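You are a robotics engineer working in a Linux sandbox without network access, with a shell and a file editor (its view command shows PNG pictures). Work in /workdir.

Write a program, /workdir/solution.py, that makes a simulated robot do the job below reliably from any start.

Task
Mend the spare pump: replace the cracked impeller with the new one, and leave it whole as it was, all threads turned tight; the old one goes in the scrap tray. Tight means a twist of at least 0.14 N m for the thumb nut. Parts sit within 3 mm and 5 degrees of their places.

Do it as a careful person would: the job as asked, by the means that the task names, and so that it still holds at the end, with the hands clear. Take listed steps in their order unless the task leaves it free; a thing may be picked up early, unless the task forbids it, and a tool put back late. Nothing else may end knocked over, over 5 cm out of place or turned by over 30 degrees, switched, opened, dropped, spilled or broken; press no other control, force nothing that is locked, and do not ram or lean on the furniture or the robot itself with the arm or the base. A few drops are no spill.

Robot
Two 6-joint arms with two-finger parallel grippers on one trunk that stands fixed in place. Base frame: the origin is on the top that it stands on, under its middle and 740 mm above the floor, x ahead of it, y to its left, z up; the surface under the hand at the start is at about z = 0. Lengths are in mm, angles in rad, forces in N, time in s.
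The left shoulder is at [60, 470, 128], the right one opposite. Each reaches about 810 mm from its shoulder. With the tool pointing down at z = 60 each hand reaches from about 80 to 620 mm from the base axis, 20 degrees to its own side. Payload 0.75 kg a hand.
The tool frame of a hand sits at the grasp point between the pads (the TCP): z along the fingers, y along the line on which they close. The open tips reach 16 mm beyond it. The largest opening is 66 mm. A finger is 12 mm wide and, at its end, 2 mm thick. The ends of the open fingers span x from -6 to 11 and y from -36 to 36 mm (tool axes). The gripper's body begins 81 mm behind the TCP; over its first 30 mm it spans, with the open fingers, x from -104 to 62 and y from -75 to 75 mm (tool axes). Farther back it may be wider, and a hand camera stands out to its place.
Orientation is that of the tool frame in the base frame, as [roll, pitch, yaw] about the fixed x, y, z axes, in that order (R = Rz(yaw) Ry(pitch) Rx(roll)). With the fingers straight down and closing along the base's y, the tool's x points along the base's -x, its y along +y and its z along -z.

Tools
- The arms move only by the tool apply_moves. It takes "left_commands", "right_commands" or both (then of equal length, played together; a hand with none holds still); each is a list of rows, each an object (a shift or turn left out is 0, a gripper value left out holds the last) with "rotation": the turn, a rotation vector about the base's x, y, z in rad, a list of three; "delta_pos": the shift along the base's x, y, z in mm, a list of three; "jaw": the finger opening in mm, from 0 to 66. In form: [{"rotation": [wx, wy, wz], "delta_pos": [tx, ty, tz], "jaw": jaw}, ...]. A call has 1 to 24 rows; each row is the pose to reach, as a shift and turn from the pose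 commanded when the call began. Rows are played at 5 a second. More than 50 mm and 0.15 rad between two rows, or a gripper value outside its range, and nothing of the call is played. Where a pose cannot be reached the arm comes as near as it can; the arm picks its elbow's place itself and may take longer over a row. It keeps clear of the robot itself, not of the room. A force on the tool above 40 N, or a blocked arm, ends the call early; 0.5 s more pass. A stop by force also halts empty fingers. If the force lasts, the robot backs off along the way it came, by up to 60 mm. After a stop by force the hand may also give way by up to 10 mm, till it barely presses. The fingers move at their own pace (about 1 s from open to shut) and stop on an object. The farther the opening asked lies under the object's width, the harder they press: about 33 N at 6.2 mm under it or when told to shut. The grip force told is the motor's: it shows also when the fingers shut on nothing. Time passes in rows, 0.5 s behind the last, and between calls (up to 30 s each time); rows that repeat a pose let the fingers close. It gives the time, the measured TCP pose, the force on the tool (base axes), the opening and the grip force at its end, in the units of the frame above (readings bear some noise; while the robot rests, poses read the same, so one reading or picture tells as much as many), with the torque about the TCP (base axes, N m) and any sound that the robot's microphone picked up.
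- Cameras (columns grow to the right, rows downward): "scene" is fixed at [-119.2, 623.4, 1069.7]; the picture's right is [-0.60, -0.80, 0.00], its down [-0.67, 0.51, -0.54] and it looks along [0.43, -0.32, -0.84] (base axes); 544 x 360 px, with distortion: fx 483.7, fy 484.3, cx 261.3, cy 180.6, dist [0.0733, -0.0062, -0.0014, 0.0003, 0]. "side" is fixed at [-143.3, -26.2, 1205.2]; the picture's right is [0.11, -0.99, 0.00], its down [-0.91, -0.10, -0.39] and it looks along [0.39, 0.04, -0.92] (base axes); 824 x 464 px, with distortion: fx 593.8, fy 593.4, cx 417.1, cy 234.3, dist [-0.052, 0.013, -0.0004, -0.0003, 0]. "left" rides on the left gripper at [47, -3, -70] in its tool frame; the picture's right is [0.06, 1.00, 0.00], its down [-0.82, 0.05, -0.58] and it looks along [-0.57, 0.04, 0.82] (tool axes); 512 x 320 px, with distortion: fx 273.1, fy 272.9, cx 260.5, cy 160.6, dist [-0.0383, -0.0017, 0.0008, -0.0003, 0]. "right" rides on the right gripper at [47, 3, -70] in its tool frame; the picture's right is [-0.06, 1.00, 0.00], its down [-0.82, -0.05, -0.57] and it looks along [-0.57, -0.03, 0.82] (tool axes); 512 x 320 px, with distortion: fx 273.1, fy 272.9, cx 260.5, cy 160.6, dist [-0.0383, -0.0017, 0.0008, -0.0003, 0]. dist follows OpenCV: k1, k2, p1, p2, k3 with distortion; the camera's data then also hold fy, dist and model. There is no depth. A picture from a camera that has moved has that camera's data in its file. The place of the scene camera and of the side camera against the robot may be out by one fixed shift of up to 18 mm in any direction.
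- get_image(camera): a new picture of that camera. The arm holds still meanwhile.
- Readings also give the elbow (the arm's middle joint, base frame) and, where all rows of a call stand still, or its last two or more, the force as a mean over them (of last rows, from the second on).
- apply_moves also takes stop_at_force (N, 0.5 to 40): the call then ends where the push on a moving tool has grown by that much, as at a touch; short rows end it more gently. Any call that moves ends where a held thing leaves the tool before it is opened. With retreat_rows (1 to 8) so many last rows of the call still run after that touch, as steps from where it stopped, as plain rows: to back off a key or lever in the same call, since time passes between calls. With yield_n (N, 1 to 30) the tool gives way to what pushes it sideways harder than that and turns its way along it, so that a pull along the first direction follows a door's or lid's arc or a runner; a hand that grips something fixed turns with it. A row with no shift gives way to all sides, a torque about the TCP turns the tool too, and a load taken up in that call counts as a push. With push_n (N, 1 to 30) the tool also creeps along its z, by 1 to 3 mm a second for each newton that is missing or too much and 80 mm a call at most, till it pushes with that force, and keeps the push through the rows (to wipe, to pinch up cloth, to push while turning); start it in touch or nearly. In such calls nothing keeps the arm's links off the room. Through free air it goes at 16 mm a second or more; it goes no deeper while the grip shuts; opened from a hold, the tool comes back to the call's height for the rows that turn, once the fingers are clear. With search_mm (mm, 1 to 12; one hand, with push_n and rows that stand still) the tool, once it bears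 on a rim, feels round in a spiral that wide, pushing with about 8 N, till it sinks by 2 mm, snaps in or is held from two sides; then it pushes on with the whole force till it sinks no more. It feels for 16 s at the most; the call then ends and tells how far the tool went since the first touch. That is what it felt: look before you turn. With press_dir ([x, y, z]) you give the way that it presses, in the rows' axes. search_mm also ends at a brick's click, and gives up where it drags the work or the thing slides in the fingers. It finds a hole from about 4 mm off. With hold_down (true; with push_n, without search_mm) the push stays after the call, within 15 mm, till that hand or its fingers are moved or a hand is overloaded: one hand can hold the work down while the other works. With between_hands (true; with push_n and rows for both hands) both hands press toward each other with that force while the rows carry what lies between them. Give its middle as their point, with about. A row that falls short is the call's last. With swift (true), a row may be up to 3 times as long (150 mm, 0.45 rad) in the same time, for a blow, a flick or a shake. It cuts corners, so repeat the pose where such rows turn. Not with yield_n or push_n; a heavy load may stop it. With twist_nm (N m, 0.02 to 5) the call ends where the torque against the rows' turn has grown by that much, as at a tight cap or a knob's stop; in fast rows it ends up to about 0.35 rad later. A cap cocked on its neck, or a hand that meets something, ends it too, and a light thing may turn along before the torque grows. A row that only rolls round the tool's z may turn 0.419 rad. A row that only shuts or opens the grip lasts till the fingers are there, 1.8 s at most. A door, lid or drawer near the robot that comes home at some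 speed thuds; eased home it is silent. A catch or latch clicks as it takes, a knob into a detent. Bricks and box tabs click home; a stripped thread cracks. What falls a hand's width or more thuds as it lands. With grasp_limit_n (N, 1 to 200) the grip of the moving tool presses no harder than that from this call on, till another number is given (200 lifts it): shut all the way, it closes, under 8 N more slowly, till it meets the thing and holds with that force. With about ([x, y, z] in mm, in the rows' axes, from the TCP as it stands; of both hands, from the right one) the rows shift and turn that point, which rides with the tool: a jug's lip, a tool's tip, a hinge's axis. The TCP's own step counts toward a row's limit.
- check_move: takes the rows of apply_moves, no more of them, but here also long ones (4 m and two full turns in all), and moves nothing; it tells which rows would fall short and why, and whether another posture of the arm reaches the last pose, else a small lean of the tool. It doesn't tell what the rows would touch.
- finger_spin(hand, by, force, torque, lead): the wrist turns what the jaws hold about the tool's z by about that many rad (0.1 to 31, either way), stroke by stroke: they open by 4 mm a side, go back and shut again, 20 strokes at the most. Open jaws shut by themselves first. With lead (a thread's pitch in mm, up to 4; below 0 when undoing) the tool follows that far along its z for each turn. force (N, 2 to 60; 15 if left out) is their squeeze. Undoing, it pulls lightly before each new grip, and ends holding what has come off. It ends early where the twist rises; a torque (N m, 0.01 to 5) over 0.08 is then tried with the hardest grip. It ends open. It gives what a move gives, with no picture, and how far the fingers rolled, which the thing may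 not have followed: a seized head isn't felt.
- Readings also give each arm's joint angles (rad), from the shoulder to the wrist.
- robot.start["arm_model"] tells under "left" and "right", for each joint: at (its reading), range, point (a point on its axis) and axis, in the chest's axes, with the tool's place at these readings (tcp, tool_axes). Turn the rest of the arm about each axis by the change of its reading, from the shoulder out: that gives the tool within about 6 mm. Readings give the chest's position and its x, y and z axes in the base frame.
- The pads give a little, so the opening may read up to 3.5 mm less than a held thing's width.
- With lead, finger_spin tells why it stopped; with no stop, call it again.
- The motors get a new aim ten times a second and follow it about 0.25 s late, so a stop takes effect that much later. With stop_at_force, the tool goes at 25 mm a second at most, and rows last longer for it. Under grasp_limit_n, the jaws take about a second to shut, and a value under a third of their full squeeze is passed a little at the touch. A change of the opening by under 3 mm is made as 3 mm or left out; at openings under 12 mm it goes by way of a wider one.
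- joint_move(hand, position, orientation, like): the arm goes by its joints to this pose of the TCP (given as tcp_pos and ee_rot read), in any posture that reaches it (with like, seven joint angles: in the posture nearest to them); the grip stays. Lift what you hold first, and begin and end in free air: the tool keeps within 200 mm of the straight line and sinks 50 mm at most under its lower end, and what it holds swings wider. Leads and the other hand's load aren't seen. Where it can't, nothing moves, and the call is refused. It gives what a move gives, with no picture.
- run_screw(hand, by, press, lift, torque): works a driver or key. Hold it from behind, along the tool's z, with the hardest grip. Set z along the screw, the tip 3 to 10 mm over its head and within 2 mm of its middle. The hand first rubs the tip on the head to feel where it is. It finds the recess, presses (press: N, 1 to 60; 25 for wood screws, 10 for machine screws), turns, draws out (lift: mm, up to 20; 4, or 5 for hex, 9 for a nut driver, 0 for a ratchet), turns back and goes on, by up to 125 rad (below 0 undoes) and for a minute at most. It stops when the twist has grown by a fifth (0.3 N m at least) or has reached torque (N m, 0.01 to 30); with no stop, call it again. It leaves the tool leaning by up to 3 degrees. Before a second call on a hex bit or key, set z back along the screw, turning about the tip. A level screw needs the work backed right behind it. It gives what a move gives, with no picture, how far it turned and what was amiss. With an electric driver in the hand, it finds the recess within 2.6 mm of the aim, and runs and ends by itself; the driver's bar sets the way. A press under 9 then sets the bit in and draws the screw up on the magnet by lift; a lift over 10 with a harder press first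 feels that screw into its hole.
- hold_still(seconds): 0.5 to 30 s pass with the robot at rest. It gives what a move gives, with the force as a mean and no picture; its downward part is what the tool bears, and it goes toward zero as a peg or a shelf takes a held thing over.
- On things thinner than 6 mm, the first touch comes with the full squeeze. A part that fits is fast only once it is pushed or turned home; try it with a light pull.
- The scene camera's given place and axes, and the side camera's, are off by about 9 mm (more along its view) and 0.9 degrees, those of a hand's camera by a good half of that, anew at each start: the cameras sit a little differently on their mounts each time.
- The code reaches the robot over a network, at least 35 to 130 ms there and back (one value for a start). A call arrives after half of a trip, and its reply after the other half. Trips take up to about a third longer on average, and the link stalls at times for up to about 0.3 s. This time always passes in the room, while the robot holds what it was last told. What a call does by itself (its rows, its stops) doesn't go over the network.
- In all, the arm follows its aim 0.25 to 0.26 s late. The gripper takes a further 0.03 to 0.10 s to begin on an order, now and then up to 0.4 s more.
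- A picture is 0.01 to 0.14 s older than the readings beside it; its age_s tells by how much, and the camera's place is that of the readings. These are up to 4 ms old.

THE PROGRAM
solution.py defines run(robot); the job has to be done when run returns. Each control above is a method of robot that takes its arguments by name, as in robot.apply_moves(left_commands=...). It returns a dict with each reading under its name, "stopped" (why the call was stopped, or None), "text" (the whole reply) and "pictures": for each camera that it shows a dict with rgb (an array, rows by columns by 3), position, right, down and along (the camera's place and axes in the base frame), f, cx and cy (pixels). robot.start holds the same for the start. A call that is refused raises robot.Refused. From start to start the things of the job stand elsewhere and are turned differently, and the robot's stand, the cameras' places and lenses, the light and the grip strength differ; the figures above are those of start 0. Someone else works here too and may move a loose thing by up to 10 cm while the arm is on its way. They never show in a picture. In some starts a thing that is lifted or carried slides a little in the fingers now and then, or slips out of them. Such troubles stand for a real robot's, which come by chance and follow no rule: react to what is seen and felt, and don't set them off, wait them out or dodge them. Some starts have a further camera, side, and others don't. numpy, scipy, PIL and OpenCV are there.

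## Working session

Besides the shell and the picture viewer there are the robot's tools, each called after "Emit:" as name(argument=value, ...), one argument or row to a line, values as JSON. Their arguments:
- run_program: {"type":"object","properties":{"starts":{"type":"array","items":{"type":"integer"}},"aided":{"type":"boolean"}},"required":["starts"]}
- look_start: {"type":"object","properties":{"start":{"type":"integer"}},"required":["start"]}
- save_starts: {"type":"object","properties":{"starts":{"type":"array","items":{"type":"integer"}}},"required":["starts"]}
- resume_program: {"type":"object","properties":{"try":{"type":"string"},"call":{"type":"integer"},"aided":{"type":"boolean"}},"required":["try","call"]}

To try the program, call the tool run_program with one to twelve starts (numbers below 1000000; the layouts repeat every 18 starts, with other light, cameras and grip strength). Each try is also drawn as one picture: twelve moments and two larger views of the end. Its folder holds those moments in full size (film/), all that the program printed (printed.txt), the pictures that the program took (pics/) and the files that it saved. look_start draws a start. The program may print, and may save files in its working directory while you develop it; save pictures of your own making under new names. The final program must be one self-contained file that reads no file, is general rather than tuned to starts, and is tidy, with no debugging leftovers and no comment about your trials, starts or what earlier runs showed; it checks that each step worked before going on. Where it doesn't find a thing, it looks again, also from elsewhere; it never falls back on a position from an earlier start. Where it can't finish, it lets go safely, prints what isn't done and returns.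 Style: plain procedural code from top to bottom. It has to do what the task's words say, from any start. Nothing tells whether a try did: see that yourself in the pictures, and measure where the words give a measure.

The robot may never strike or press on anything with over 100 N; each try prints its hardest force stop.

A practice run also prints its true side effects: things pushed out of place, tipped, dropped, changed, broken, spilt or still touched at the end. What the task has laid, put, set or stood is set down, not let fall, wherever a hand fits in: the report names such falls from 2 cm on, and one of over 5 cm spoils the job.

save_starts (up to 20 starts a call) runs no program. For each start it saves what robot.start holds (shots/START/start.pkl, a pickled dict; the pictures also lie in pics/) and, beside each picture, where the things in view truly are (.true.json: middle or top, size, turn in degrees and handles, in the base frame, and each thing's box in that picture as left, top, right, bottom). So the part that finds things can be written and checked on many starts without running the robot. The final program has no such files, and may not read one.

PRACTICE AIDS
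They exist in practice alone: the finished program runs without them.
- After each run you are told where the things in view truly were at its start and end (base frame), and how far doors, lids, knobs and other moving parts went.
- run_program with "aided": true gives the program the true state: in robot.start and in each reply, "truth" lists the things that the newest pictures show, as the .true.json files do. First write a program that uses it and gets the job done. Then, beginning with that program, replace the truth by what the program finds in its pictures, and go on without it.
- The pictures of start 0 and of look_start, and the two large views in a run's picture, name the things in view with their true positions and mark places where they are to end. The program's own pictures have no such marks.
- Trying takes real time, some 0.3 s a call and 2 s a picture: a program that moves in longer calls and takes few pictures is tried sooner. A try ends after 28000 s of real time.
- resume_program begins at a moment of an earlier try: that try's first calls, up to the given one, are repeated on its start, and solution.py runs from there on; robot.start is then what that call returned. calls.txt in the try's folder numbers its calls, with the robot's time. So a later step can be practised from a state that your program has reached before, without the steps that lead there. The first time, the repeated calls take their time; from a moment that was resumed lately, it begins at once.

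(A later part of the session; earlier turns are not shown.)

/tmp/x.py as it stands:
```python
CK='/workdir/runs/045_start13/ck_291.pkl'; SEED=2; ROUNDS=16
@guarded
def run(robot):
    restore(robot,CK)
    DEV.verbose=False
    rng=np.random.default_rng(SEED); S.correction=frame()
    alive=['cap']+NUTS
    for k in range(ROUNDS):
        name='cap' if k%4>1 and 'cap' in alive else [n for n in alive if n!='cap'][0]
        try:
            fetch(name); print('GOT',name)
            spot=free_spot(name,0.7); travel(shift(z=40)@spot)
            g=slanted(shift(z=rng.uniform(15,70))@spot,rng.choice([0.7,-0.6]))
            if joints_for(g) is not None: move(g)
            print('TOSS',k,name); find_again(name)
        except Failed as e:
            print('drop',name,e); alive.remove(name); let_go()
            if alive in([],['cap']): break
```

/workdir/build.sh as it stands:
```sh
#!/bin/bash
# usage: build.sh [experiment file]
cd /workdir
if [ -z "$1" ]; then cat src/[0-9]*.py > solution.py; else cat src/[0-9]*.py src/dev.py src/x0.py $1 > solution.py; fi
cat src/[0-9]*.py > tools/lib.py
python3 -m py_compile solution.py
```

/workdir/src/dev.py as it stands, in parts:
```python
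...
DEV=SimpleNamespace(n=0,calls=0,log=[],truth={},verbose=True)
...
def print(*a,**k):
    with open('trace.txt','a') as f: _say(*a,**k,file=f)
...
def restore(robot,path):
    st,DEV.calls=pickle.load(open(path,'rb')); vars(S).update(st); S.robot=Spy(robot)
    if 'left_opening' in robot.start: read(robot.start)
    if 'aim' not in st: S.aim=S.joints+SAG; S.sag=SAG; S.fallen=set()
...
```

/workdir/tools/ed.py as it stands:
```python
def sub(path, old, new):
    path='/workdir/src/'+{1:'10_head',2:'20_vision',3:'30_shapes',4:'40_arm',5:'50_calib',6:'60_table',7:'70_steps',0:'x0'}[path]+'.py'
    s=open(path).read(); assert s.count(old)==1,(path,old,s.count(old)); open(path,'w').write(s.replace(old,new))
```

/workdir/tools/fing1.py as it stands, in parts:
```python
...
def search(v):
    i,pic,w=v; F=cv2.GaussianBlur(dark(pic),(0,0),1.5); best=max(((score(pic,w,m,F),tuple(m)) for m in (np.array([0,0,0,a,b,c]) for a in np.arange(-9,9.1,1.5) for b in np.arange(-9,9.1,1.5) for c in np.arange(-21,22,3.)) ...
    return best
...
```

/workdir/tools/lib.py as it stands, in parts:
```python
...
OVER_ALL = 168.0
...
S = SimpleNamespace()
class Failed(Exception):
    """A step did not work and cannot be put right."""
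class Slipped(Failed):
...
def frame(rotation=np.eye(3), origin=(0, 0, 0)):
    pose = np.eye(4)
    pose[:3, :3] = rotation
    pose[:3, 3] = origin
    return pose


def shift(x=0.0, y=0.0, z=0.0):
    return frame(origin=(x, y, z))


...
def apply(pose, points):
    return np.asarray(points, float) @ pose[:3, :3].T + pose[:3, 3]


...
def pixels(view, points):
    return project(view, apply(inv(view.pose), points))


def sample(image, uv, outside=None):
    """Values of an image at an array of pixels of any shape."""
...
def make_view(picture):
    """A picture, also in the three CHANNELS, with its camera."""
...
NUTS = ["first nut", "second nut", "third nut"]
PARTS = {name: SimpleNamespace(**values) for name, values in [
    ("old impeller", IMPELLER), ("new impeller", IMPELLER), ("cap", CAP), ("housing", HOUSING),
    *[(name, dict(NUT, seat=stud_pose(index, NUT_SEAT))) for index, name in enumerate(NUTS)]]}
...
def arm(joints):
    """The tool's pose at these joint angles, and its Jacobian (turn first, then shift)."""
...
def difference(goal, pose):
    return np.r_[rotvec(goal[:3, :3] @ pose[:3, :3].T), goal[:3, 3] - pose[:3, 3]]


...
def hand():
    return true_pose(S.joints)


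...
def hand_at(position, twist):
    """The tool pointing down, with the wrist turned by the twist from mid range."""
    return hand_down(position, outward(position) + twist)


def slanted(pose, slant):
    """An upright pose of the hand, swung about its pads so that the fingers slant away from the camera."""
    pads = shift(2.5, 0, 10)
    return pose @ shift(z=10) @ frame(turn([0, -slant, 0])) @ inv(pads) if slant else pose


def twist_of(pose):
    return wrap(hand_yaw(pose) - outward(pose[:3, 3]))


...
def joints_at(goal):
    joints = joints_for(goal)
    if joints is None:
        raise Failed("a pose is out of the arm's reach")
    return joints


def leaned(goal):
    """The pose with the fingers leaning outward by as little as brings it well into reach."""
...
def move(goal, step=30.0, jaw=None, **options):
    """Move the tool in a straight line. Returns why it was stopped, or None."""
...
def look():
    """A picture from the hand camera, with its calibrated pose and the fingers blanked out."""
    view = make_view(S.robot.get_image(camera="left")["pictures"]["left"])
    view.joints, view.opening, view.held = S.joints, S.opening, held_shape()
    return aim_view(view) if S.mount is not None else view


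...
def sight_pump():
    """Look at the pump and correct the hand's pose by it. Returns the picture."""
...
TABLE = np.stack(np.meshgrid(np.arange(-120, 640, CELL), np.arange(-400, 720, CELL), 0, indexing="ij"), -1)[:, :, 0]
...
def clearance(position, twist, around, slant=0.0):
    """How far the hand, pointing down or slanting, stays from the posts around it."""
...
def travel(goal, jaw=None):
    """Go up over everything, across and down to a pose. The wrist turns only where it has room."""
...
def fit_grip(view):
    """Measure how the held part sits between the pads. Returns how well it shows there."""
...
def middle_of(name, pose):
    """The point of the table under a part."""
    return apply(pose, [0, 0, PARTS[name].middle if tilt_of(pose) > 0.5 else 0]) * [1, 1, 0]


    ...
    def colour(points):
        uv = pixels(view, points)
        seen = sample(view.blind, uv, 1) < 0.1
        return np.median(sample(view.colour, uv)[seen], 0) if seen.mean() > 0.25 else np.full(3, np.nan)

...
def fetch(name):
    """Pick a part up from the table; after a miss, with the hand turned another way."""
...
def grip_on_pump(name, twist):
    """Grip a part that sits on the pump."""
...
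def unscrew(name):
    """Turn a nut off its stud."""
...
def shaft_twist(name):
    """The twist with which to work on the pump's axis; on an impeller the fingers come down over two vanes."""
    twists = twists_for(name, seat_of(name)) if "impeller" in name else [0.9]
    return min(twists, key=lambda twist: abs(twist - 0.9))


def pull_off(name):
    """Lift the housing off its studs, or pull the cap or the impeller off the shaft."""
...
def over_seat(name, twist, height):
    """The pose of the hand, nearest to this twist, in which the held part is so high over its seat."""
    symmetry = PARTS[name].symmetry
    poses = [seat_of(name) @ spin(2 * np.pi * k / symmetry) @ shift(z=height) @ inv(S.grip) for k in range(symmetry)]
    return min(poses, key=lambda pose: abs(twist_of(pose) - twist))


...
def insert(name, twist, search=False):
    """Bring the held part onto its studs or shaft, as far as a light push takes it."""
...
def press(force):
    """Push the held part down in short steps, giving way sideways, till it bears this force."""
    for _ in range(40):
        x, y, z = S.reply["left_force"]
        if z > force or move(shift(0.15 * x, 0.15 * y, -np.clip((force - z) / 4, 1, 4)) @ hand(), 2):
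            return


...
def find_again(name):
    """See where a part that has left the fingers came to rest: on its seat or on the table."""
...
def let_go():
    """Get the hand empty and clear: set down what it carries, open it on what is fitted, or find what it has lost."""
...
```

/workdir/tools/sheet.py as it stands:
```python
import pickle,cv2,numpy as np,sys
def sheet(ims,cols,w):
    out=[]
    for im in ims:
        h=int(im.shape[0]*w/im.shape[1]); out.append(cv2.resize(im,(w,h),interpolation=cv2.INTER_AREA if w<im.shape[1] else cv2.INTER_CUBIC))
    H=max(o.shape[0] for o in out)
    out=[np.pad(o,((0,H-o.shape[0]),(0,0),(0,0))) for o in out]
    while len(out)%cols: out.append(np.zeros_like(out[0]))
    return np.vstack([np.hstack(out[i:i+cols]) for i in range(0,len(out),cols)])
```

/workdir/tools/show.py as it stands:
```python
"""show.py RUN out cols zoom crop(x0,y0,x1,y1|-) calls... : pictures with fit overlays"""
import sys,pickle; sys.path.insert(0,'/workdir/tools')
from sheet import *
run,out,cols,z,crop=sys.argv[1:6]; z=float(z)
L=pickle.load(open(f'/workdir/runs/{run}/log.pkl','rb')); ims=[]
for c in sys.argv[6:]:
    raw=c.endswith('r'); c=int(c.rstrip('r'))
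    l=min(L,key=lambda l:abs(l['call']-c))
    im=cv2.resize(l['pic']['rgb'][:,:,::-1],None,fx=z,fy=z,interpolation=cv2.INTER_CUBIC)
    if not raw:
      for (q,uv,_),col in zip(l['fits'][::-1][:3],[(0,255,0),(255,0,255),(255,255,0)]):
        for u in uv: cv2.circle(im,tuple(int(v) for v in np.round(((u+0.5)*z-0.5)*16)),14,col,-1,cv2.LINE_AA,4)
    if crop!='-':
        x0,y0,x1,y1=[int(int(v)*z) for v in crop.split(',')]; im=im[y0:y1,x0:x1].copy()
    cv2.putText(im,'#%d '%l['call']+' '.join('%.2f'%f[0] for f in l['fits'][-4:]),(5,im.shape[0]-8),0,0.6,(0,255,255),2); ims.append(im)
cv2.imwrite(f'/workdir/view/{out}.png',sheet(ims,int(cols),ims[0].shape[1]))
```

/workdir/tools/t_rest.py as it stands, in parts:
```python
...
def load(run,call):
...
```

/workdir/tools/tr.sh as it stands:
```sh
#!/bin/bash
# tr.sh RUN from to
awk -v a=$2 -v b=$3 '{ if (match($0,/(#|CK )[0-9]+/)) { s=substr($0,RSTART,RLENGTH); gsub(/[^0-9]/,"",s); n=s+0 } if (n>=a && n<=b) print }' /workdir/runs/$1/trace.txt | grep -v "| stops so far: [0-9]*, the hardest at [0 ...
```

```bash
cd /workdir && tools/tr.sh 051_start4 364 453 170 | grep -v "pump fit"; tools/tr.sh 051_start4 676 830 170 | grep -E "turn_over|fit_resting|grasp|feel_down"
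```

```text
 #364 t608 lower_to(29.87,) 1.0 hand [ 34.18 162.61 30.07] lean [0.17 0.06] yaw166.6 F [0.1, -1.1, 1.2] Tz 0.01 jaw 30.0 lead [ 4.4 -1.6 -2.2]
 #365 t609 grasp() 1.0 hand [ 33.86 162.85 28.98] lean [-0.01 0.2 ] yaw166.6 F [-1.4, 1.3, 4.0] Tz -0.03 jaw 15.2 lead [ 4.7 -1.8 -1.1]
 #368 t615 roll(-3.78,) hand [ 32.85 165.66 200.32] lean [ 1.24 -0.53] yaw23.1 F [-0.1, -0.8, -2.2] Tz 0.0 jaw 15.2 lead [ 4. -1.9 4.4]
 #370 apply_moves | stopped in row 1 (left hand): the held thing left the tool; the commanded pose is now the measured one
CK 370 == let_go new impeller
CK 370 == find_again new impeller new impeller
SLIP new impeller at [241.06 143.75 167.91] rel [-0.25 -1.36]
 #374 on_seat new impeller rise 21.394673971576665 shares [0.78 0.34 0.32 0.38 0.35 0.5 0.49 0.48 0.48 0.91 0.91 0.91 0.91 0.91 0.91 0.91 0.91 0.92 0.92 0.91]
CK 374 == push_on new impeller 
 #379 t627 line_up() hand [ -0.56 -0.05 149.38] lean [-0.02 -0.09] yaw-0.7 F [0.7, -1.5, 2.3] Tz 0.02 jaw 30.0 lead [ 2.8 -0.4 -0.6]
 #382 t629 lower_to(136.39,) 1.0 hand [ 0.96 1.15 136.13] lean [ 0.11 -0.09] yaw-0.4 F [-0.1, -0.7, 2.7] Tz 0.01 jaw 30.0 lead [ 1.3 -1.6 -2.2]
 #383 t631 grasp() 1.0 hand [ 0.98 1.13 135.55] lean [ 0.14 -0.14] yaw-1.0 F [0.3, -2.5, 8.2] Tz 0.0 jaw 15.8 lead [ 1.2 -1.6 -1.6]
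 #390 apply_moves | stopped in row 2 (left hand): the force on the tool passed its limit at 42 N (the readings are from after the stop); the commanded pose is now the mea
 #394 on_seat new impeller rise 20.521292742513467 shares [0.56 0.25 0.26 0.27 0.43 0.48 0.48 0.5 0.47 0.46 0.34 0.61 0.92 0.93 0.92 0.93 0.93 0.93 0.5 0.41]
CK 394 == let_go 
CK 397 == push_on new impeller 
 #405 t656 line_up() hand [ -0.35 -0.7 149.77] lean [-0.09 0.1 ] yaw-0.6 F [-0.6, -0.6, 1.7] Tz 0.03 jaw 30.4 lead [ 2.8 -0.4 -0.6]
 #408 t659 lower_to(135.52,) 1.0 hand [ 0.37 -0.27 134.6 ] lean [0.16 0.11] yaw-1.1 F [1.3, -0.7, 1.3] Tz 0.0 jaw 30.4 lead [ 2.1 -0.8 -2.7]
 #409 t660 grasp() 1.0 hand [ 1.28 -0.36 134.49] lean [ 0.33 -0.19] yaw-1.0 F [0.4, -1.6, 6.5] Tz 0.03 jaw 15.6 lead [ 1.1 -0.7 -2.6]
 #418 apply_moves | stopped in row 2 (left hand): the force on the tool passed its limit at 41 N (the readings are from after the stop); the commanded pose is now the mea
 #422 on_seat new impeller rise 9.387011578661031 shares [0.58 0.37 0.83 0.85 0.85 0.85 0.85 0.25 0.29]
CK 422 == let_go 
CK 425 == push_on new impeller 
 #436 t693 line_up() hand [ -0.13 -0.05 136.92] lean [-0.04 -0.04] yaw-0.7 F [2.1, -2.9, 1.8] Tz 0.07 jaw 30.2 lead [ 2.9 -0.5 -0.6]
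 #439 t695 lower_to(124.39,) 1.0 hand [ 0.69 0.88 124.7 ] lean [ 0.28 -0.39] yaw-0.6 F [1.3, -0.4, 2.6] Tz 0.0 jaw 30.2 lead [ 2. -1.4 -4.1]
 #440 t697 grasp() 1.0 hand [ 0.69 0.89 123.59] lean [ 0.2 -0.24] yaw-0.6 F [-1.1, 0.7, 2.4] Tz 0.04 jaw 15.4 lead [ 2. -1.4 -3. ]
 #449 apply_moves | stopped in row 2 (left hand): the force on the tool passed its limit at 42 N (the readings are from after the stop); the commanded pose is now the mea
 #453 on_seat new impeller rise 0.4364071877969451 shares [0.84 0.83 0.82 0.57 0.35 0.37 0.27 0.21 0.26]
CK 453 == push_on cap 
 #685 fit_resting second nut share 1.17 [182.07 258.44 16. ] moved [0.88 1.17 0. ] tilt 180 yaw -178.2
 #690 fit_resting second nut share 1.19 [181.77 258.39 16.01] moved [-0.31 -0.04 0. ] tilt 180 yaw -179.4
CK 690 == turn_over second nut 
 #692 fit_resting second nut share 1.19 [181.64 258.04 16.01] moved [-0.13 -0.36 0. ] tilt 180 yaw 177.7
 #698 t1052 grasp() 1.0 hand [-60.44 113.34 20.86] lean [0.2 0.24] yaw-111.6 F [0.4, 0.2, 5.3] Tz 0.06 jaw 19.2 lead [ 2.7 -3.2 -1.6]
 #707 t1066 feel_down(15.46,) 0.9 hand [-144.87 16.16 21.18] lean [-0.12 0.09] yaw-57.6 F [-1.2, 1.0, 11.0] Tz 0.07 jaw 19.2 lead [ 2.3 -2.4 -2.1]
 #713 fit_resting second nut share 1.20 [ 96.85 162.78 16. ] moved [-0.35 0.99 0. ] tilt 180 yaw 176.5
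 #716 fit_resting second nut share 1.19 [ 96.45 162.89 16.01] moved [-0.41 0.1 0. ] tilt 180 yaw -174.5
CK 716 == turn_over second nut 
 #720 fit_resting second nut share 1.06 [ 96.08 161.71 16.02] moved [-0.37 -1.18 0. ] tilt 180 yaw 171.9
 #726 t1091 grasp() 1.0 hand [-149.4 17.92 19.36] lean [ 21.43 -34.06] yaw-57.6 F [0.5, -0.6, 2.9] Tz -0.01 jaw 19.4 lead [ 0.7 -1.5 -1.6]
 #738 t1111 feel_down(11.65,) 0.6 hand [-139.73 -16.71 17.45] lean [ 28.93 -18.17] yaw148.4 F [-2.6, 6.6, 16.5] Tz 0.11 jaw 19.4 lead [-0.3 -1.1 -5.5]
 #746 fit_resting second nut share 0.99 [103.37 129.63 10.29] moved [0.82 2.27 0. ] tilt 90 yaw -31.2
 #752 fit_resting second nut share 0.94 [102.7 130.4 10.38] moved [-0.8 0.56 0. ] tilt 90 yaw 148.5
CK 752 == turn_over second nut 
 #759 fit_resting second nut share 0.91 [103.33 129.47 10.41] moved [ 0.75 -0.72 0. ] tilt 90 yaw -40.1
 #764 t1145 grasp() 1.0 hand [-127.81 -22.33 19.72] lean [-0.25 -0.04] yaw148.0 F [-0.7, -1.2, 5.7] Tz -0.02 jaw 19.4 lead [ 2. -2.4 1.1]
 #773 t1158 feel_down(10.95,) -0.4 hand [-146.32 15.4 19.94] lean [-0.2 0.02] yaw-57.1 F [-0.2, 0.3, 10.0] Tz 0.07 jaw 19.4 lead [ 0.6 -1.3 -0.2]
 #779 fit_resting second nut share 0.93 [101.8 151.7 10.3] moved [-0.32 -1.94 0. ] tilt 90 yaw 120.9
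 #782 fit_resting second nut share 0.96 [101.91 152.62 10.33] moved [0.2 0.99 0. ] tilt 90 yaw 122.3
CK 782 == turn_over second nut 
 #785 fit_resting second nut share 0.83 [100.34 151.02 10.32] moved [-1.42 -1.5 0. ] tilt 90 yaw 120.8
 #791 t1182 grasp() 1.0 hand [-151.15 17.49 20.47] lean [ 22.28 -33.52] yaw-56.1 F [-0.8, -1.7, 2.2] Tz 0.06 jaw 19.4 lead [-0.1 -2.2 -1.6]
 #803 t1202 feel_down(-1.22,) 2.0 hand [-141.53 -18.09 18.83] lean [ 29.4 -17.87] yaw149.0 F [-2.4, 5.3, 14.6] Tz 0.18 jaw 19.4 lead [-2.1 -0.8 -5.1]
 #809 fit_resting second nut share 1.13 [107.66 124.62 0.01] moved [2.03 0.46 0. ] tilt 0 yaw 4.8
 #815 fit_resting second nut share 1.16 [106.68 126.09 -0. ] moved [-0.99 1.47 -0. ] tilt 0 yaw 1.0
 #821 fit_resting second nut share 0.95 [107.07 124.52 -0.01] moved [ 0.39 -1.56 0. ] tilt 0 yaw -8.8
 #827 t1233 grasp() 1.0 hand [-133.9 -22.68 22.17] lean [ 0.04 -0.23] yaw148.5 F [-0.8, -1.5, 6.3] Tz 0.01 jaw 19.2 lead [ 2.1 -1.8 -3.6]
```

```bash
cd /workdir && for d in runs/*; do if [ -f $d/trace.txt ] && ! grep -q TOSS $d/trace.txt; then grep -H "^SLIP" $d/trace.txt | sed 's/runs.//; s/.trace.txt//; s/  */ /g'; fi; done
```

```text
029_start0:SLIP first nut at [241.06 331.59 10.75] from pump 141.46012964184075
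029_start0:SLIP first nut at [305.49 195. 126.57] from pump 63.81431640945163
031_start9:SLIP first nut at [325.41 117.16 44.73] from pump 153.49473115335968
036_start9:SLIP first nut at [325.41 117.16 44.73] rel [133.29 76.12]
041_start4:SLIP second nut at [189.61 291.26 172.36] rel [-53.31 145.68]
042_start10:SLIP third nut at [233.44 108.05 175.91] rel [-22.36 -43.17]
042_start11:SLIP new impeller at [263.6 191.2 118.43] rel [ 2.49 -1.94]
042_start12:SLIP second nut at [133.46 198.65 178.34] rel [-20.44 43.86]
042_start12:SLIP third nut at [132.95 111.03 174.82] rel [-22.24 -43.74]
042_start15:SLIP housing at [347.29 93.57 167.36] rel [199.97 -49.56]
045_start0:SLIP first nut at [239. 335.84 36.12] rel [ -7.69 145.83]
045_start11:SLIP first nut at [398.12 126.73 78.34] rel [138.22 -64.95]
045_start16:SLIP first nut at [273.85 19.6 172.72] rel [121.99 16.83]
045_start16:SLIP first nut at [188.05 -7.53 118.79] rel [35.84 -9.17]
051_start19:SLIP first nut at [101.77 159.79 172.07] rel [-43.18 11.86]
051_start4:SLIP second nut at [220.59 187.61 161.35] rel [-21.27 42.24]
051_start4:SLIP new impeller at [241.06 143.75 167.91] rel [-0.25 -1.36]
```

```bash
cd /workdir/tools && python3 - <<'E'
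from ed import sub
sub(7,'''    if name in S.fitted:
        grip_on_pump(name, shaft_twist(name))
        press(1.3 * PARTS[name].push)
    else:
        fetch(name)
        insert(name, shaft_twist(name))
        press(PARTS[name].push)
''','''    item, again = PARTS[name], name in S.fitted
    if again and S.fitted[name][2, 3] < item.seat[2, 3] + item.rest:
        grip_on_pump(name, shaft_twist(name))
    else:
        pull_off(name) if again else fetch(name)
        insert(name, shaft_twist(name))
    press(item.push * (1.3 if again else 1))
''')
sub(7,'''            fit_grip(look() if name == "housing" else sight_pump())
''','''            if fit_grip(look() if name == "housing" else sight_pump()) < 0.55:
                raise Failed(f"the {name} does not show upright between the fingers")
''')
E
cd /workdir && cat > src/x4.py <<'E'
@guarded
def run(robot):
    restore(robot,CK)
    DEV.verbose=False
    rng=np.random.default_rng(SEED); S.correction=frame()
    alive=list(NAMES)
    for k in range(ROUNDS):
        name=alive[0]
        try:
            if name in S.fitted: unscrew(name) if name in NUTS else pull_off(name)
            else: fetch(name)
            print('GOT',name)
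            S.correction=S.at_pump
            start=hand(); end=over_seat(name,rng.uniform(-1,2.6) if name in NUTS else 0.9,PARTS[name].entry+14)
            u=rng.uniform(); high=OVER_ALL+PARTS[name].grip
            if u<0.2: g=shift(z=rng.uniform(0,1)*(high-start[2,3]))@start
            else:
                f=min(1,(u-0.2)/0.5); p=start[:3,3]*(1-f)+end[:3,3]*f; p[2]=high if f<1 else rng.uniform(end[2,3],high)
                g=hand_at(p,twist_of(end))
            travel(leaned(g))
            at=(hand()@S.grip)[:3,3]; S.held=None
            way=rng.normal(size=3)*[5,5,0]
            move(shift(*way)@hand(),3,jaw=PARTS[name].jaw); S.held=name
            print('TOSS',k,name,'from',at,'rel',apply(inv(S.pump),at))
            S.robot.hold_still(seconds=2.0)
            seen={}
            for cam in ('scene','left'):
                S.robot.get_image(camera=cam)
                for t in DEV.truth:
                    if {'cap':'cap','new impeller':'new imp'}.get(name,'thumb' if name in NUTS else name) in t['name']: seen[tuple(t['centre'])]=t.get('tilt')
            for c,tl in seen.items():
                if all(norm(np.array(c[:2])-middle_of(o,p)[:2])>8 for o,p in S.places.items() if o!=name): print('LAND',np.round(c),'rel',np.round(apply(inv(S.pump),c)),'tilt',tl)
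            find_again(name)
        except Failed as e:
            print('drop',name,e); alive.remove(name)
            try: let_go()
            except Failed: pass
            S.held=None
            if not alive: break
E
cat > tools/mk4.sh <<'E'
#!/bin/bash
# mk4.sh RUN CK SEED ROUNDS NAMES
( echo "CK='/workdir/runs/$1/ck_$2.pkl'; SEED=$3; ROUNDS=$4; NAMES=${5:-NUTS}"; cat /workdir/src/x4.py ) > /tmp/x.py; /workdir/build.sh /tmp/x.py
E
chmod +x tools/mk4.sh; cat tools/toss.py; grep -H "== screw_on first" runs/051_*/trace.txt | awk '{print $1,$2}' | sed 's/runs.//; s/.trace.txt:CK//' | tr '\n' ';'; tools/mk4.sh 051_start19 461 1 20
```

```text
import re,sys
out=''
for l in open('/workdir/runs/%s/trace.txt'%sys.argv[1]):
    m=re.search(r'#(\d+) fit_resting (.*?) share (\S+) .* tilt (\d+) yaw (\S+)',l)
    if m: out+=' #%s:t%s%s/%s'%(m.group(1),m.group(4),'y%.0f'%float(m.group(5)) if 20<int(m.group(4))<160 else '',m.group(3))
    elif l.startswith('TOSS'): out+='\n'+l.strip()
    elif 'turn_over' in l and l.startswith('CK'): out+=' TURN'
    elif l.startswith('GOT'): out+=' GOT'
    elif 'likely' in l: out+=' WIDE'
    elif re.search(r'(grasp\(\)|lower_to\(.*?\)) 0.0',l): out+=' MISS'
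    elif 'FAILED' in l or 'passed its limit' in l or 'Error' in l: out+=' '+l.strip()[:120]
print(out)
051_start10 468;051_start12 458;051_start16 505;051_start17 490;051_start18 452;051_start19 461;051_start19 509;051_start19 526;051_start20 479;051_start4 555;051_start5 459;051_start6 467;051_start7 463;051_start8 451;
```

Emit:
resume_program(
  try="051_start19",
  call=461,
  aided=true,
)

```text
start 19: the program ran to its end; ended at 1565 s after 527 calls; force stops 0; side effects: wp nut0 on the floor; picture: runs/052_start19/film.png
truly, at the start (base frame, mm): new impeller middle [278.0, 148.0, 11.0], turned 79.0 degrees; pump housing middle [145.0, 150.0, 117.0], turned -90.0 degrees; thumb nut middle [198.0, 150.0, 132.0], turned -90.0 degrees; thumb nut middle [130.0, 194.0, 132.0], turned -90.0 degrees; thumb nut middle [130.0, 106.0, 132.0], turned -90.0 degrees; scrap top [135.0, -70.0, 4.0], turned -90.0 degrees; leaflet middle [316.0, 569.0, 133.0], turned -93.0 degrees
truly, at the end (base frame, mm): new impeller middle [150.0, 150.0, 96.0], turned 90.0 degrees; pump housing middle [145.0, 151.0, 117.0], turned -90.0 degrees; thumb nut middle [-579.0, 2711.0, -729.0], turned -94.0 degrees; thumb nut middle [365.0, 119.0, 11.0], turned -122.0 degrees; thumb nut middle [254.0, 268.0, 8.0], turned 140.0 degrees; cracked impeller middle [132.0, -50.0, 15.0], turned 86.0 degrees; scrap top [135.0, -70.0, 4.0], turned -90.0 degrees; leaflet middle [316.0, 569.0, 133.0], turned -93.0 degrees; scrap tray middle [135.0, -70.0, 14.0], turned -90.0 degrees
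```

```bash
cd /workdir && sed -i "s/    elif l.startswith('TOSS'): out+='\\\\n'+l.strip()/    elif l.startswith('TOSS'): out+='\\\\n'+re.sub(r'\\\\.\\\\d*','',re.sub(r' +',' ',re.sub('from.*rel','rel',l.strip())))\n    elif l.startswith('LAND'): out+=' '+re.sub(r'\\\\.\\\\d*','',re.sub(r' +',' ',l.strip()))/" tools/toss.py && python3 tools/toss.py 052_start19
```

```text
 #465:t0/1.16 #471:t0/1.14 #478:t0/1.06 GOT
TOSS 0 first nut rel [ 48 -2 154] LAND [322 35 11] rel [ 179 -109 11] tilt 90 WIDE #503:t90y93/0.99 #505:t90y93/1.07 #508:t90y92/0.98 #511:t90y93/1.04 TURN #518:t90y69/0.88 #542:t90y27/0.97 #545:t90y23/0.97 TURN #547:t90y23/1.15 #568:t0/1.14 #570:t0/1.17 #576:t0/1.13 GOT
TOSS 1 first nut rel [-56 33 169] LAND [-656 1474 -729] rel [-824 1313 -729] tilt 90 LAND [-655 1487 -729] rel [-823 1326 -729] tilt 90 WIDE WIDE WIDE WIDE WIDE #613:t0/1.03 #615:t0/1.10 #618:t0/1.05 #621:t0/1.19 #621 FAILED there is no room to grip the first nut <- _run_module_as_main _run_code <module> run run fetch #628:t0/1.13 #630:t0/1.10 #636:t0/1.12 GOT
TOSS 3 second nut rel [ 7 117 169] LAND [-579 2711 -729] rel [-768 2551 -729] tilt 90 LAND [147 257 11] rel [ 0 110 11] tilt 90 #658:t90y-147/0.78 #664:t90y36/1.14 #670:t90y36/1.03 #676:t90y53/1.09 TURN #682:t90y160/0.88 MISS MISS #694:t90y-126/1.01 WIDE #702:t90y59/1.01 #708:t90y52/1.10 TURN #714:t90y-178/0.89 MISS MISS #727:t90y-145/1.00 WIDE #735:t90y54/0.97 #741:t90y36/1.13 TURN #747:t90y-26/0.89 MISS MISS #759:t90y-126/1.04 WIDE #767:t90y-128/0.97 WIDE #776:t90y37/1.04 #782:t90y56/1.12 TURN #784:t90y49/1.10 MISS #800:t90y2/0.98 #805:t90y4/0.61 TURN #811:t90y4/-0.00 MISS #822:t0/-0.00 WIDE #830:t90y0/1.00 #836:t90y-1/1.08 TURN #838:t90y-1/1.09 #858:t50y-177/0.99 #861:t90y2/1.08 TURN #863:t90y-4/1.04 #884:t0/1.06 #887:t0/1.14 #889:t0/1.09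 GOT
TOSS 4 second nut rel [ 73 -20 173 ] LAND [-579 2711 -729] rel [-768 2551 -729] tilt 90 LAND [252 76 8] rel [108 -69 8] tilt 0 WIDE #914:t0/1.10 #921:t0/1.09 #924:t0/1.09 #927:t0/1.12 #934:t0/1.13 GOT
TOSS 5 second nut rel [ 33 -6 175] LAND [-579 2711 -729] rel [-768 2551 -729] tilt 90 LAND [365 119 11] rel [221 -24 11] tilt 90 WIDE WIDE WIDE WIDE WIDE #969:t0/0.99 #971:t0/1.12 #974:t0/1.03 #977:t0/1.13 #977 FAILED there is no room to grip the second nut <- _run_module_as_main _run_code <module> run run fetch #982:t0/1.05 #985:t0/1.14 #985 FAILED there is no room to grip the third nut <- _run_module_as_main _run_code <module> run run fetch
```

```bash
cd /workdir && tools/tr.sh 052_start19 936 986 170 | grep -E "likely|fit_resting|roll"; tools/tr.sh 052_start19 648 830 170 | grep -E "fit_resting" | cut -d' ' -f2,6-14 | tr '\n' ';'; python3 - <<'E'
import pickle
L=pickle.load(open('/workdir/runs/052_start19/log.pkl','rb')); print([l['call'] for l in L if l['call']>938])
E
```

```text
 #943 t1434 roll(0.48,) hand [100.11 -71.31 192.27] lean [ 0. -0.32] yaw-67.0 F [1.3, -1.2, -2.6] Tz 0.0 jaw 19.7 lead [ 2.9 -0.3 11.6]
 likely second nut []
 #954 t1452 roll(-2.22,) hand [ 17.89 32.95 218.67] lean [ 0.17 -0.15] yaw56.7 F [0.2, -0.6, -1.2] Tz 0.01 jaw 65.7 lead [1.2 0.7 0.3]
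 likely second nut []
 #957 t1464 roll(4.45,) hand [ 3.29 -58.38 216.02] lean [-0.07 -0.04] yaw155.8 F [-1.3, 3.7, -1.9] Tz 0.0 jaw 65.7 lead [ 1.4 -1.5 0.4]
 likely second nut []
 #960 t1475 roll(-2.23,) hand [ 92.02 -26.64 214.87] lean [ 0.01 -0.11] yaw-63.6 F [-2.3, 3.5, -1.8] Tz 0.01 jaw 65.7 lead [ 2.4 -0.9 0.5]
 likely second nut []
 #963 t1508 roll(-2.29,) hand [-21.34 76.48 290.71] lean [ 0.24 -0.08] yaw56.0 F [0.1, -1.6, 1.7] Tz -0.01 jaw 65.7 lead [ 0.6 1.6 -0.9]
 likely second nut [array([244.67, 249.3 ])]
 #966 t1541 roll(-0.41,) hand [-56.59 -57.77 291. ] lean [-0.03 0.04] yaw68.5 F [0.2, 4.9, -3.1] Tz -0.01 jaw 65.7 lead [ 1. -0.3 -0.1]
 #969 fit_resting second nut share 0.99 [250.21 262.61 0.01] moved [ 5.54 13.31 0. ] tilt 0 yaw -9.1
 #971 fit_resting second nut share 1.12 [250.47 263.43 0.02] moved [0.26 0.82 0. ] tilt 0 yaw -7.1
 #974 fit_resting second nut share 1.03 [250.47 263.18 0. ] moved [-0.01 -0.25 0. ] tilt 0 yaw -5.7
 #977 fit_resting second nut share 1.13 [250.09 263.5 0.03] moved [-0.38 0.32 0. ] tilt 0 yaw -19.8
 #982 fit_resting third nut share 1.05 [250.06 263. 0. ] moved [ 0.79 -1.58 0. ] tilt 0 yaw -7.0
 #985 fit_resting third nut share 1.14 [249.98 263.45 0.05] moved [-0.08 0.45 0. ] tilt 0 yaw 9.2
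#658 share 0.78 [136.07 248.39 10.32] moved [-9.02 -6.32 0.;#664 share 1.14 [150.06 260.05 10.37] moved [-2.54 -2.85 0.;#670 share 1.03 [149.92 260.82 10.31] moved [-0.04 0.67 0.;#676 share 1.09 [150.18 260.64 10.37] moved [ 0.21 -0.14;#682 share 0.88 [148.25 259.23 10.42] moved [-1.88 -1.45 0.;#694 share 1.01 [149.37 258.76 10.27] moved [-0.72 -1.98 0.;#702 share 1.01 [149.15 260.51 10.32] moved [1.2 2.36 0.;#708 share 1.10 [149.8 260.68 10.4 ] moved [0.47 0.35;#714 share 0.89 [148.14 259.68 10.45] moved [-1.58 -1.08 0.;#727 share 1.00 [149.12 259.01 10.27] moved [-0.81 -1.54 0.;#735 share 0.97 [149.24 260.32 10.3 ] moved [0.33 2.78;#741 share 1.13 [150.16 260.19 10.4 ] moved [ 0.93;#747 share 0.89 [148.22 258.81 10.44] moved [-1.8 -1.52 0.;#759 share 1.04 [148.73 259.04 10.27] moved [-1.15 -1.43 0.;#767 share 0.97 [149.29 258.83 10.27] moved [-0.77 -0.3 0.;#776 share 1.04 [149.97 260.6 10.33] moved [-3.81 3.52 0.;#782 share 1.12 [150.2 260.66 10.38] moved [0.21 0.08 0.;#784 share 1.10 [149.68 260.67 10.46] moved [-0.58 0.07 0.;#800 share 0.98 [ 20.69 191.41 10.33] moved [ 0.36;#805 share 0.61 [ 1.74 177.17 10.3 ] moved [;#811 share -0.00 [ 1.74 177.17 10.3 ] moved [0.;#822 share -0.00 [ 12.69 178.2 0. ] moved [0.;#830 share 1.00 [ 14.29 124.33 10.3 ] moved [-0.81;[953, 956, 959, 962, 965, 969, 971, 974, 977, 982, 985]
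```

```bash
cd /workdir && python3 tools/show.py 052_start19 a 3 1 - 953r 956r 959r 962r 965r 664 676 682 694; tools/tr.sh 052_start19 676 694 170 | grep -v fit_rest
```

```text
CK 676 == turn_over second nut 
 #679 t1052 roll(-3.33,) hand [ -0.68 104.26 187.46] lean [-0.48 0.14] yaw43.6 F [-0.2, -0.5, -0.2] Tz -0.01 jaw 30.5 lead [ 3.7 -3.3 2.9]
 #683 t1056 line_up(10, 1.0) hand [ -6.46 104.71 45.66] lean [-0.29 0.16] yaw43.1 F [-0.6, -0.9, 2.0] Tz 0.07 jaw 35.5 lead [ 2.5 -2.1 -1.7]
 #684 t1058 lower_to(21.3,) 0.0 hand [ -6.26 105.54 39.17] lean [-0.18 -0.11] yaw43.0 F [-0.3, -0.2, -1.8] Tz -0.02 jaw 35.5 lead [0. 0. 0.]
 #685 t1059 grasp() 0.0 hand [ -6.64 106.47 39.63] lean [-0.32 0.27] yaw43.0 F [-0.3, 0.9, -1.0] Tz -0.01 jaw 0.0 lead [ 0.4 -0.9 -0.5]
 #691 t1067 roll(-0.75,) hand [ -6.48 105.97 184.19] lean [0.05 0.13] yaw85.3 F [-0.4, 0.9, -3.1] Tz -0.02 jaw 31.0 lead [ 0.2 -0.5 3.9]
```

View /workdir/view/a.png

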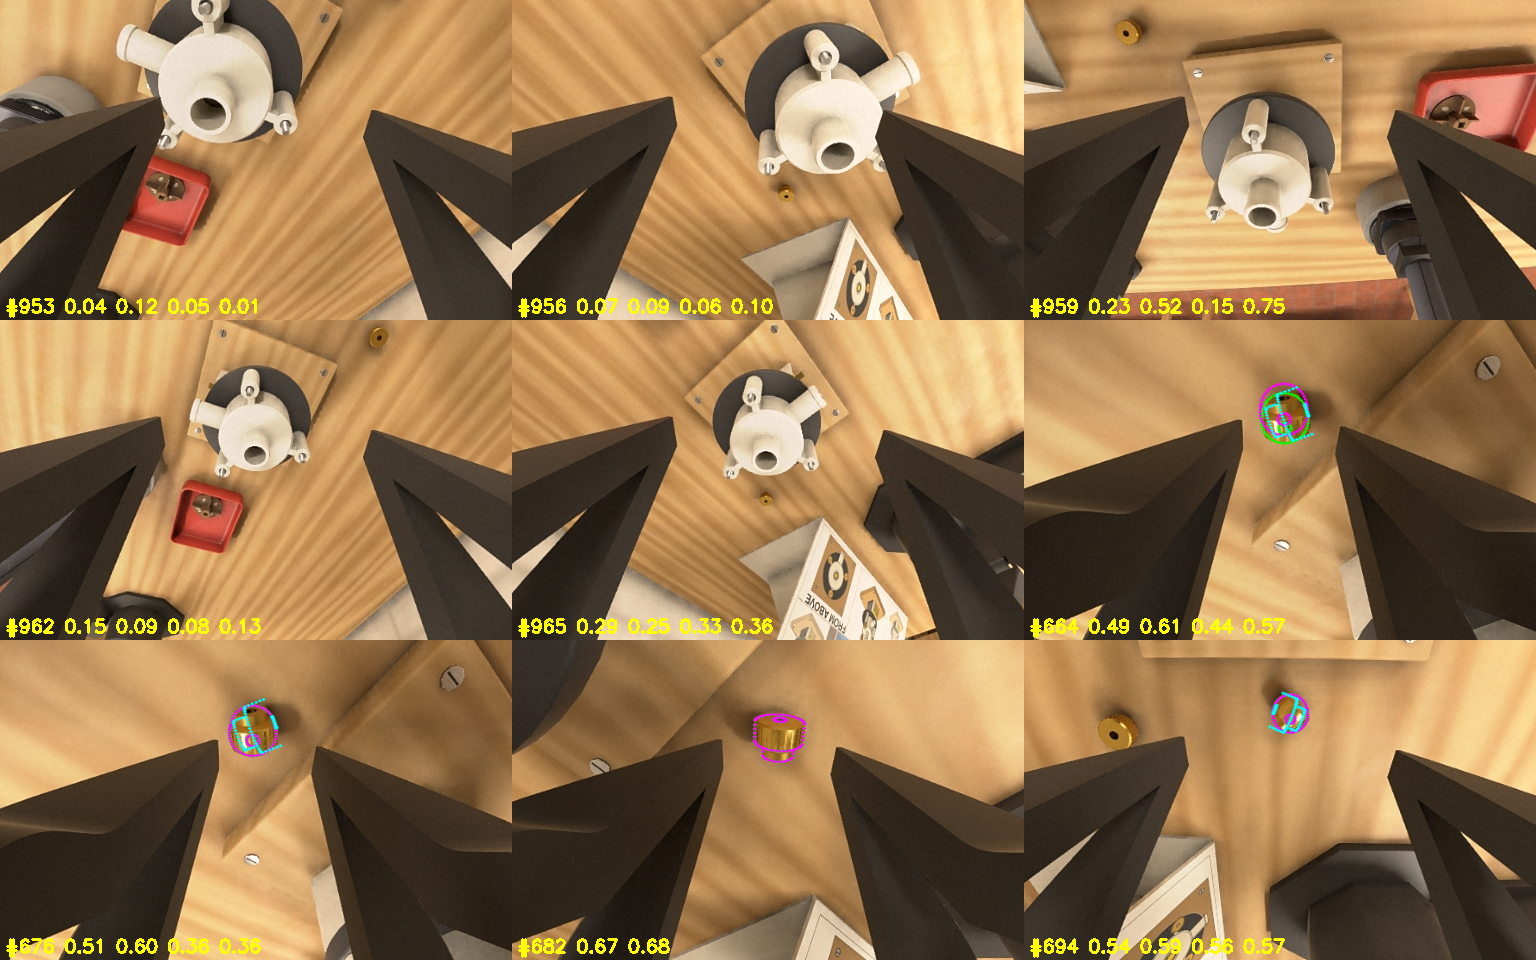

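```bash
cd /workdir && ls runs/052_start19/pics | grep -v json | grep -v left | tr '\n' ' '; python3 - <<'E'
import sys,json,glob; sys.path.insert(0,'/workdir/tools')
from lib import *
from PIL import Image
fs=sorted(glob.glob('/workdir/runs/052_start19/pics/*scene.png'))
f=fs[-1]; d=json.load(open(f[:-4]+'.json')); d['rgb']=np.array(Image.open(f).convert('RGB')); print(f,{k:v for k,v in d.items() if k!='rgb'})
v=make_view(d); g=v.colour[...,2]
s=cv2.GaussianBlur(g,(0,0),1.5)-cv2.medianBlur(np.clip(g*400+100,0,255).astype(np.uint8),21)/400+0.25
a=np.vstack([d['rgb'],np.dstack([np.clip(128+s*1500,0,255).astype(np.uint8)]*3)])
Image.fromarray(cv2.resize(a,None,fx=1.6,fy=1.6)).save('view/a.png')
print(pixels(v,[[365,119,11],[254,268,8]]))
E
```

```text
1006_scene.png 541_scene.png 642_scene.png 704_scene.png 963_scene.png /workdir/runs/052_start19/pics/963_scene.png {'position': [-173.1, 322.0, 1225.7], 'right': [-0.0354, -0.9994, 0.0], 'down': [-0.9622, 0.0341, -0.2703], 'along': [0.2701, -0.0096, -0.9628], 'f': 483.7, 'cx': 261.3, 'cy': 180.6, 'fy': 484.3, 'dist': [0.0733, -0.0062, -0.0014, 0.0003, 0], 'model': 'radial', 'age_s': 0.1}
[[329.06223614 108.0962045 ]
 [275.88681457 149.12496554]]
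```

View /workdir/view/a.png

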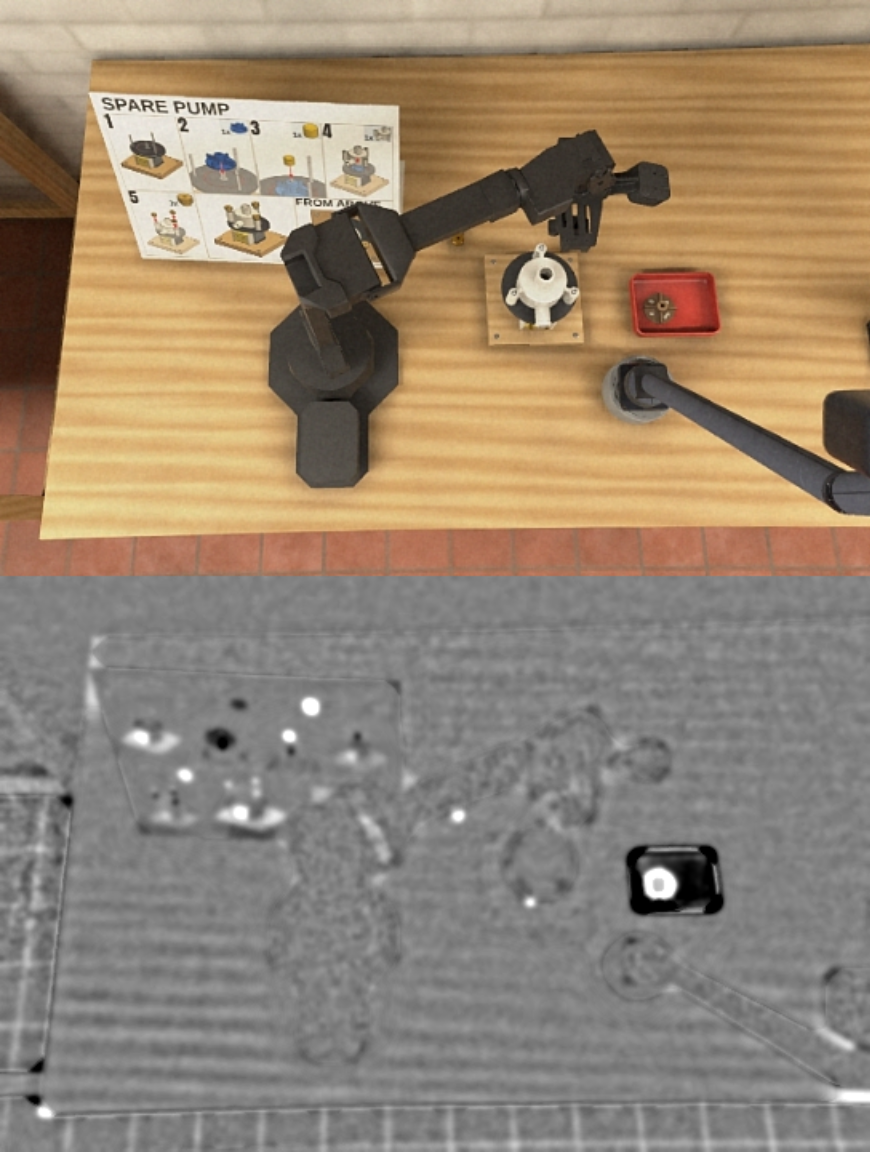

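```bash
cd /workdir && cat > src/x2.py <<'E'
import re
@guarded
def run(robot):
    restore(robot,'/workdir/runs/051_start19/ck_461.pkl')
    DEV.verbose=False; S.correction=frame()
    travel(hand_at([40,200,260],0),30)
    base=arm(S.aim)[0]
    def rows(poses):
        out=[]
        for p in poses:
            d=difference(arm(joints_at(p))[0],base); out.append({'rotation':d[:3].tolist(),'delta_pos':d[3:].tolist()})
        return out
    for slant in (0,0.78):
      for tw in (0,1.0,1.57,2.3):
        line=''
        for y in (60,75,90,105,120,140):
            zs=list(np.arange(260,21,-14))
            poses=[slanted(hand_at([0,y,z],tw),slant) for z in zs]
            try: r=robot.check_move(left_commands=rows(poses))
            except Exception as e: line+=' %d:X'%y; continue
            m=re.search(r'fall short: rows? (\d+)',r['text'])
            z=zs[int(m.group(1))-1] if m else 22
            line+=' %d:%s(%.0f)'%(y,z if m else 'ok',clearance(np.array([0,y,z]),tw,np.array(S.posts),slant))
        print('slant',slant,'twist',tw,line)
E
./build.sh src/x2.py
```

```text
(no output)
```

Emit:
resume_program(
  try="051_start19",
  call=461,
)

```text
start 19: the program ran to its end; ended at 693 s after 45 calls; force stops 0; side effects: none; picture: runs/053_start19/film.png
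truly, at the start (base frame, mm): new impeller middle [278.0, 148.0, 11.0], turned 79.0 degrees; pump housing middle [145.0, 150.0, 117.0], turned -90.0 degrees; thumb nut middle [198.0, 150.0, 132.0], turned -90.0 degrees; thumb nut middle [130.0, 194.0, 132.0], turned -90.0 degrees; thumb nut middle [130.0, 106.0, 132.0], turned -90.0 degrees; scrap top [135.0, -70.0, 4.0], turned -90.0 degrees; leaflet middle [316.0, 569.0, 133.0], turned -93.0 degrees
truly, at the end (base frame, mm): new impeller middle [150.0, 150.0, 96.0], turned 90.0 degrees; pump housing middle [145.0, 151.0, 117.0], turned -90.0 degrees; shaft cap middle [150.0, 150.0, 114.0], turned -92.0 degrees; thumb nut middle [15.0, 166.0, 8.0], turned -25.0 degrees; thumb nut middle [171.0, 287.0, 8.0], turned 148.0 degrees; thumb nut middle [254.0, 268.0, 8.0], turned 140.0 degrees; cracked impeller middle [132.0, -50.0, 15.0], turned 86.0 degrees; scrap top [135.0, -70.0, 4.0], turned -90.0 degrees; scrap tray middle [135.0, -70.0, 14.0], turned -90.0 degrees
```

```bash
cd /workdir && tail -12 runs/053_start19/trace.txt | cut -c1-200
```

```text
slant 0 twist 1.57  60:134(-33) 75:148(-20) 90:106(-5) 105:ok(-18) 120:ok(-4) 140:ok(16)
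slant 0 twist 2.3  60:162(-10) 75:50(-24) 90:22(-21) 105:ok(-11) 120:ok(1) 140:ok(20)
slant 0.78 twist 0  60:50(-6) 75:ok(8) 90:ok(23) 105:ok(38) 120:ok(52) 140:ok(72)
slant 0.78 twist 1.0  60:50(-17) 75:50(-2) 90:ok(13) 105:ok(28) 120:ok(43) 140:ok(63)
slant 0.78 twist 1.57  60:260(-1) 75:260(13) 90:204(27) 105:ok(8) 120:ok(19) 140:ok(36)
   #464 FAILED a pose is out of the arm's reach <- _run_code <module> run run rows joints_at
   #464 FAILED a pose is out of the arm's reach <- _run_code <module> run run rows joints_at
   #464 FAILED a pose is out of the arm's reach <- _run_code <module> run run rows joints_at
   #464 FAILED a pose is out of the arm's reach <- _run_code <module> run run rows joints_at
   #464 FAILED a pose is out of the arm's reach <- _run_code <module> run run rows joints_at
   #464 FAILED a pose is out of the arm's reach <- _run_code <module> run run rows joints_at
slant 0.78 twist 2.3  60:X 75:X 90:X 105:X 120:X 140:X
```

```bash
cd /workdir && grep "^slant" runs/053_start19/trace.txt | head -3 | cut -c1-200; python3 - <<'E'
import sys,json,glob; sys.path.insert(0,'/workdir/tools')
from lib import *
from PIL import Image
def L(f):
    d=json.load(open(f[:-4]+'.json')); d['rgb']=np.array(Image.open(f).convert('RGB')); return make_view(d)
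print([f.split('/')[-1] for f in glob.glob('/workdir/runs/052_start19/pics/000*')],[f.split('/')[-1] for f in glob.glob('/workdir/runs/051_start19/pics/000*')])
b=L('/workdir/runs/051_start19/pics/000_scene.png')
for f in sorted(glob.glob('/workdir/runs/052_start19/pics/*scene.png')):
    v=L(f); y=lambda v:cv2.GaussianBlur(v.colour[...,2],(0,0),1.2)
    wood=np.median(b.colour[(b.colour[...,1]>0.45)&(b.colour[...,1]<1)],0)
    g=y(v)-np.maximum(cv2.dilate(y(b),np.ones((5,5))),wood[2])
    s=sample(g,pixels(v,TABLE+[0,0,8]),0)
    pk=(s==ndimage.maximum_filter(s,9))&(s>0.015)
    print(f[-14:],wood.round(2),[(round(float(a),3),*p[:2].astype(int).tolist()) for a,p in sorted(zip(s[pk],TABLE[pk]),key=lambda e:-e[0])[:7]])
E
```

```text
slant 0 twist 0  60:134(-33) 75:148(-31) 90:162(-28) 105:162(-22) 120:134(-8) 140:ok(-16)
slant 0 twist 1.0  60:232(-7) 75:176(7) 90:106(12) 105:ok(0) 120:ok(12) 140:ok(30)
slant 0 twist 1.57  60:134(-33) 75:148(-20) 90:106(-5) 105:ok(-18) 120:ok(-4) 140:ok(16)
[] ['000_scene.png', '000_left.json', '000_left.png', '000_scene.json', '000_right.png', '000_side.json', '000_right.json', '000_side.png']
1006_scene.png [5.08 0.58 0.08] [(0.252, 460, 484), (0.03, 56, 632), (0.028, 20, 636), (0.026, 56, 604), (0.021, 552, 424), (0.018, 404, 296), (0.018, 580, 404)]
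/541_scene.png [5.08 0.58 0.08] [(0.247, 460, 484), (0.132, 168, 264), (0.118, 320, 0), (0.031, 20, 628), (0.031, 60, 632), (0.026, 56, 596), (0.019, 88, 604)]
/642_scene.png [5.08 0.58 0.08] [(0.247, 460, 484), (0.118, 252, 244), (0.029, 56, 616), (0.027, 20, 624), (0.018, 408, 308), (0.017, 552, 432), (0.015, 552, 480)]
/704_scene.png [5.08 0.58 0.08] [(0.244, 460, 484), (0.123, 148, 228), (0.027, 20, 632), (0.015, -16, 560)]
/963_scene.png [5.08 0.58 0.08] [(0.241, 460, 484), (0.125, 252, 240), (0.031, 20, 624), (0.028, 16, 596), (0.027, 56, 624), (0.019, 552, 432), (0.018, 96, 600)]
```

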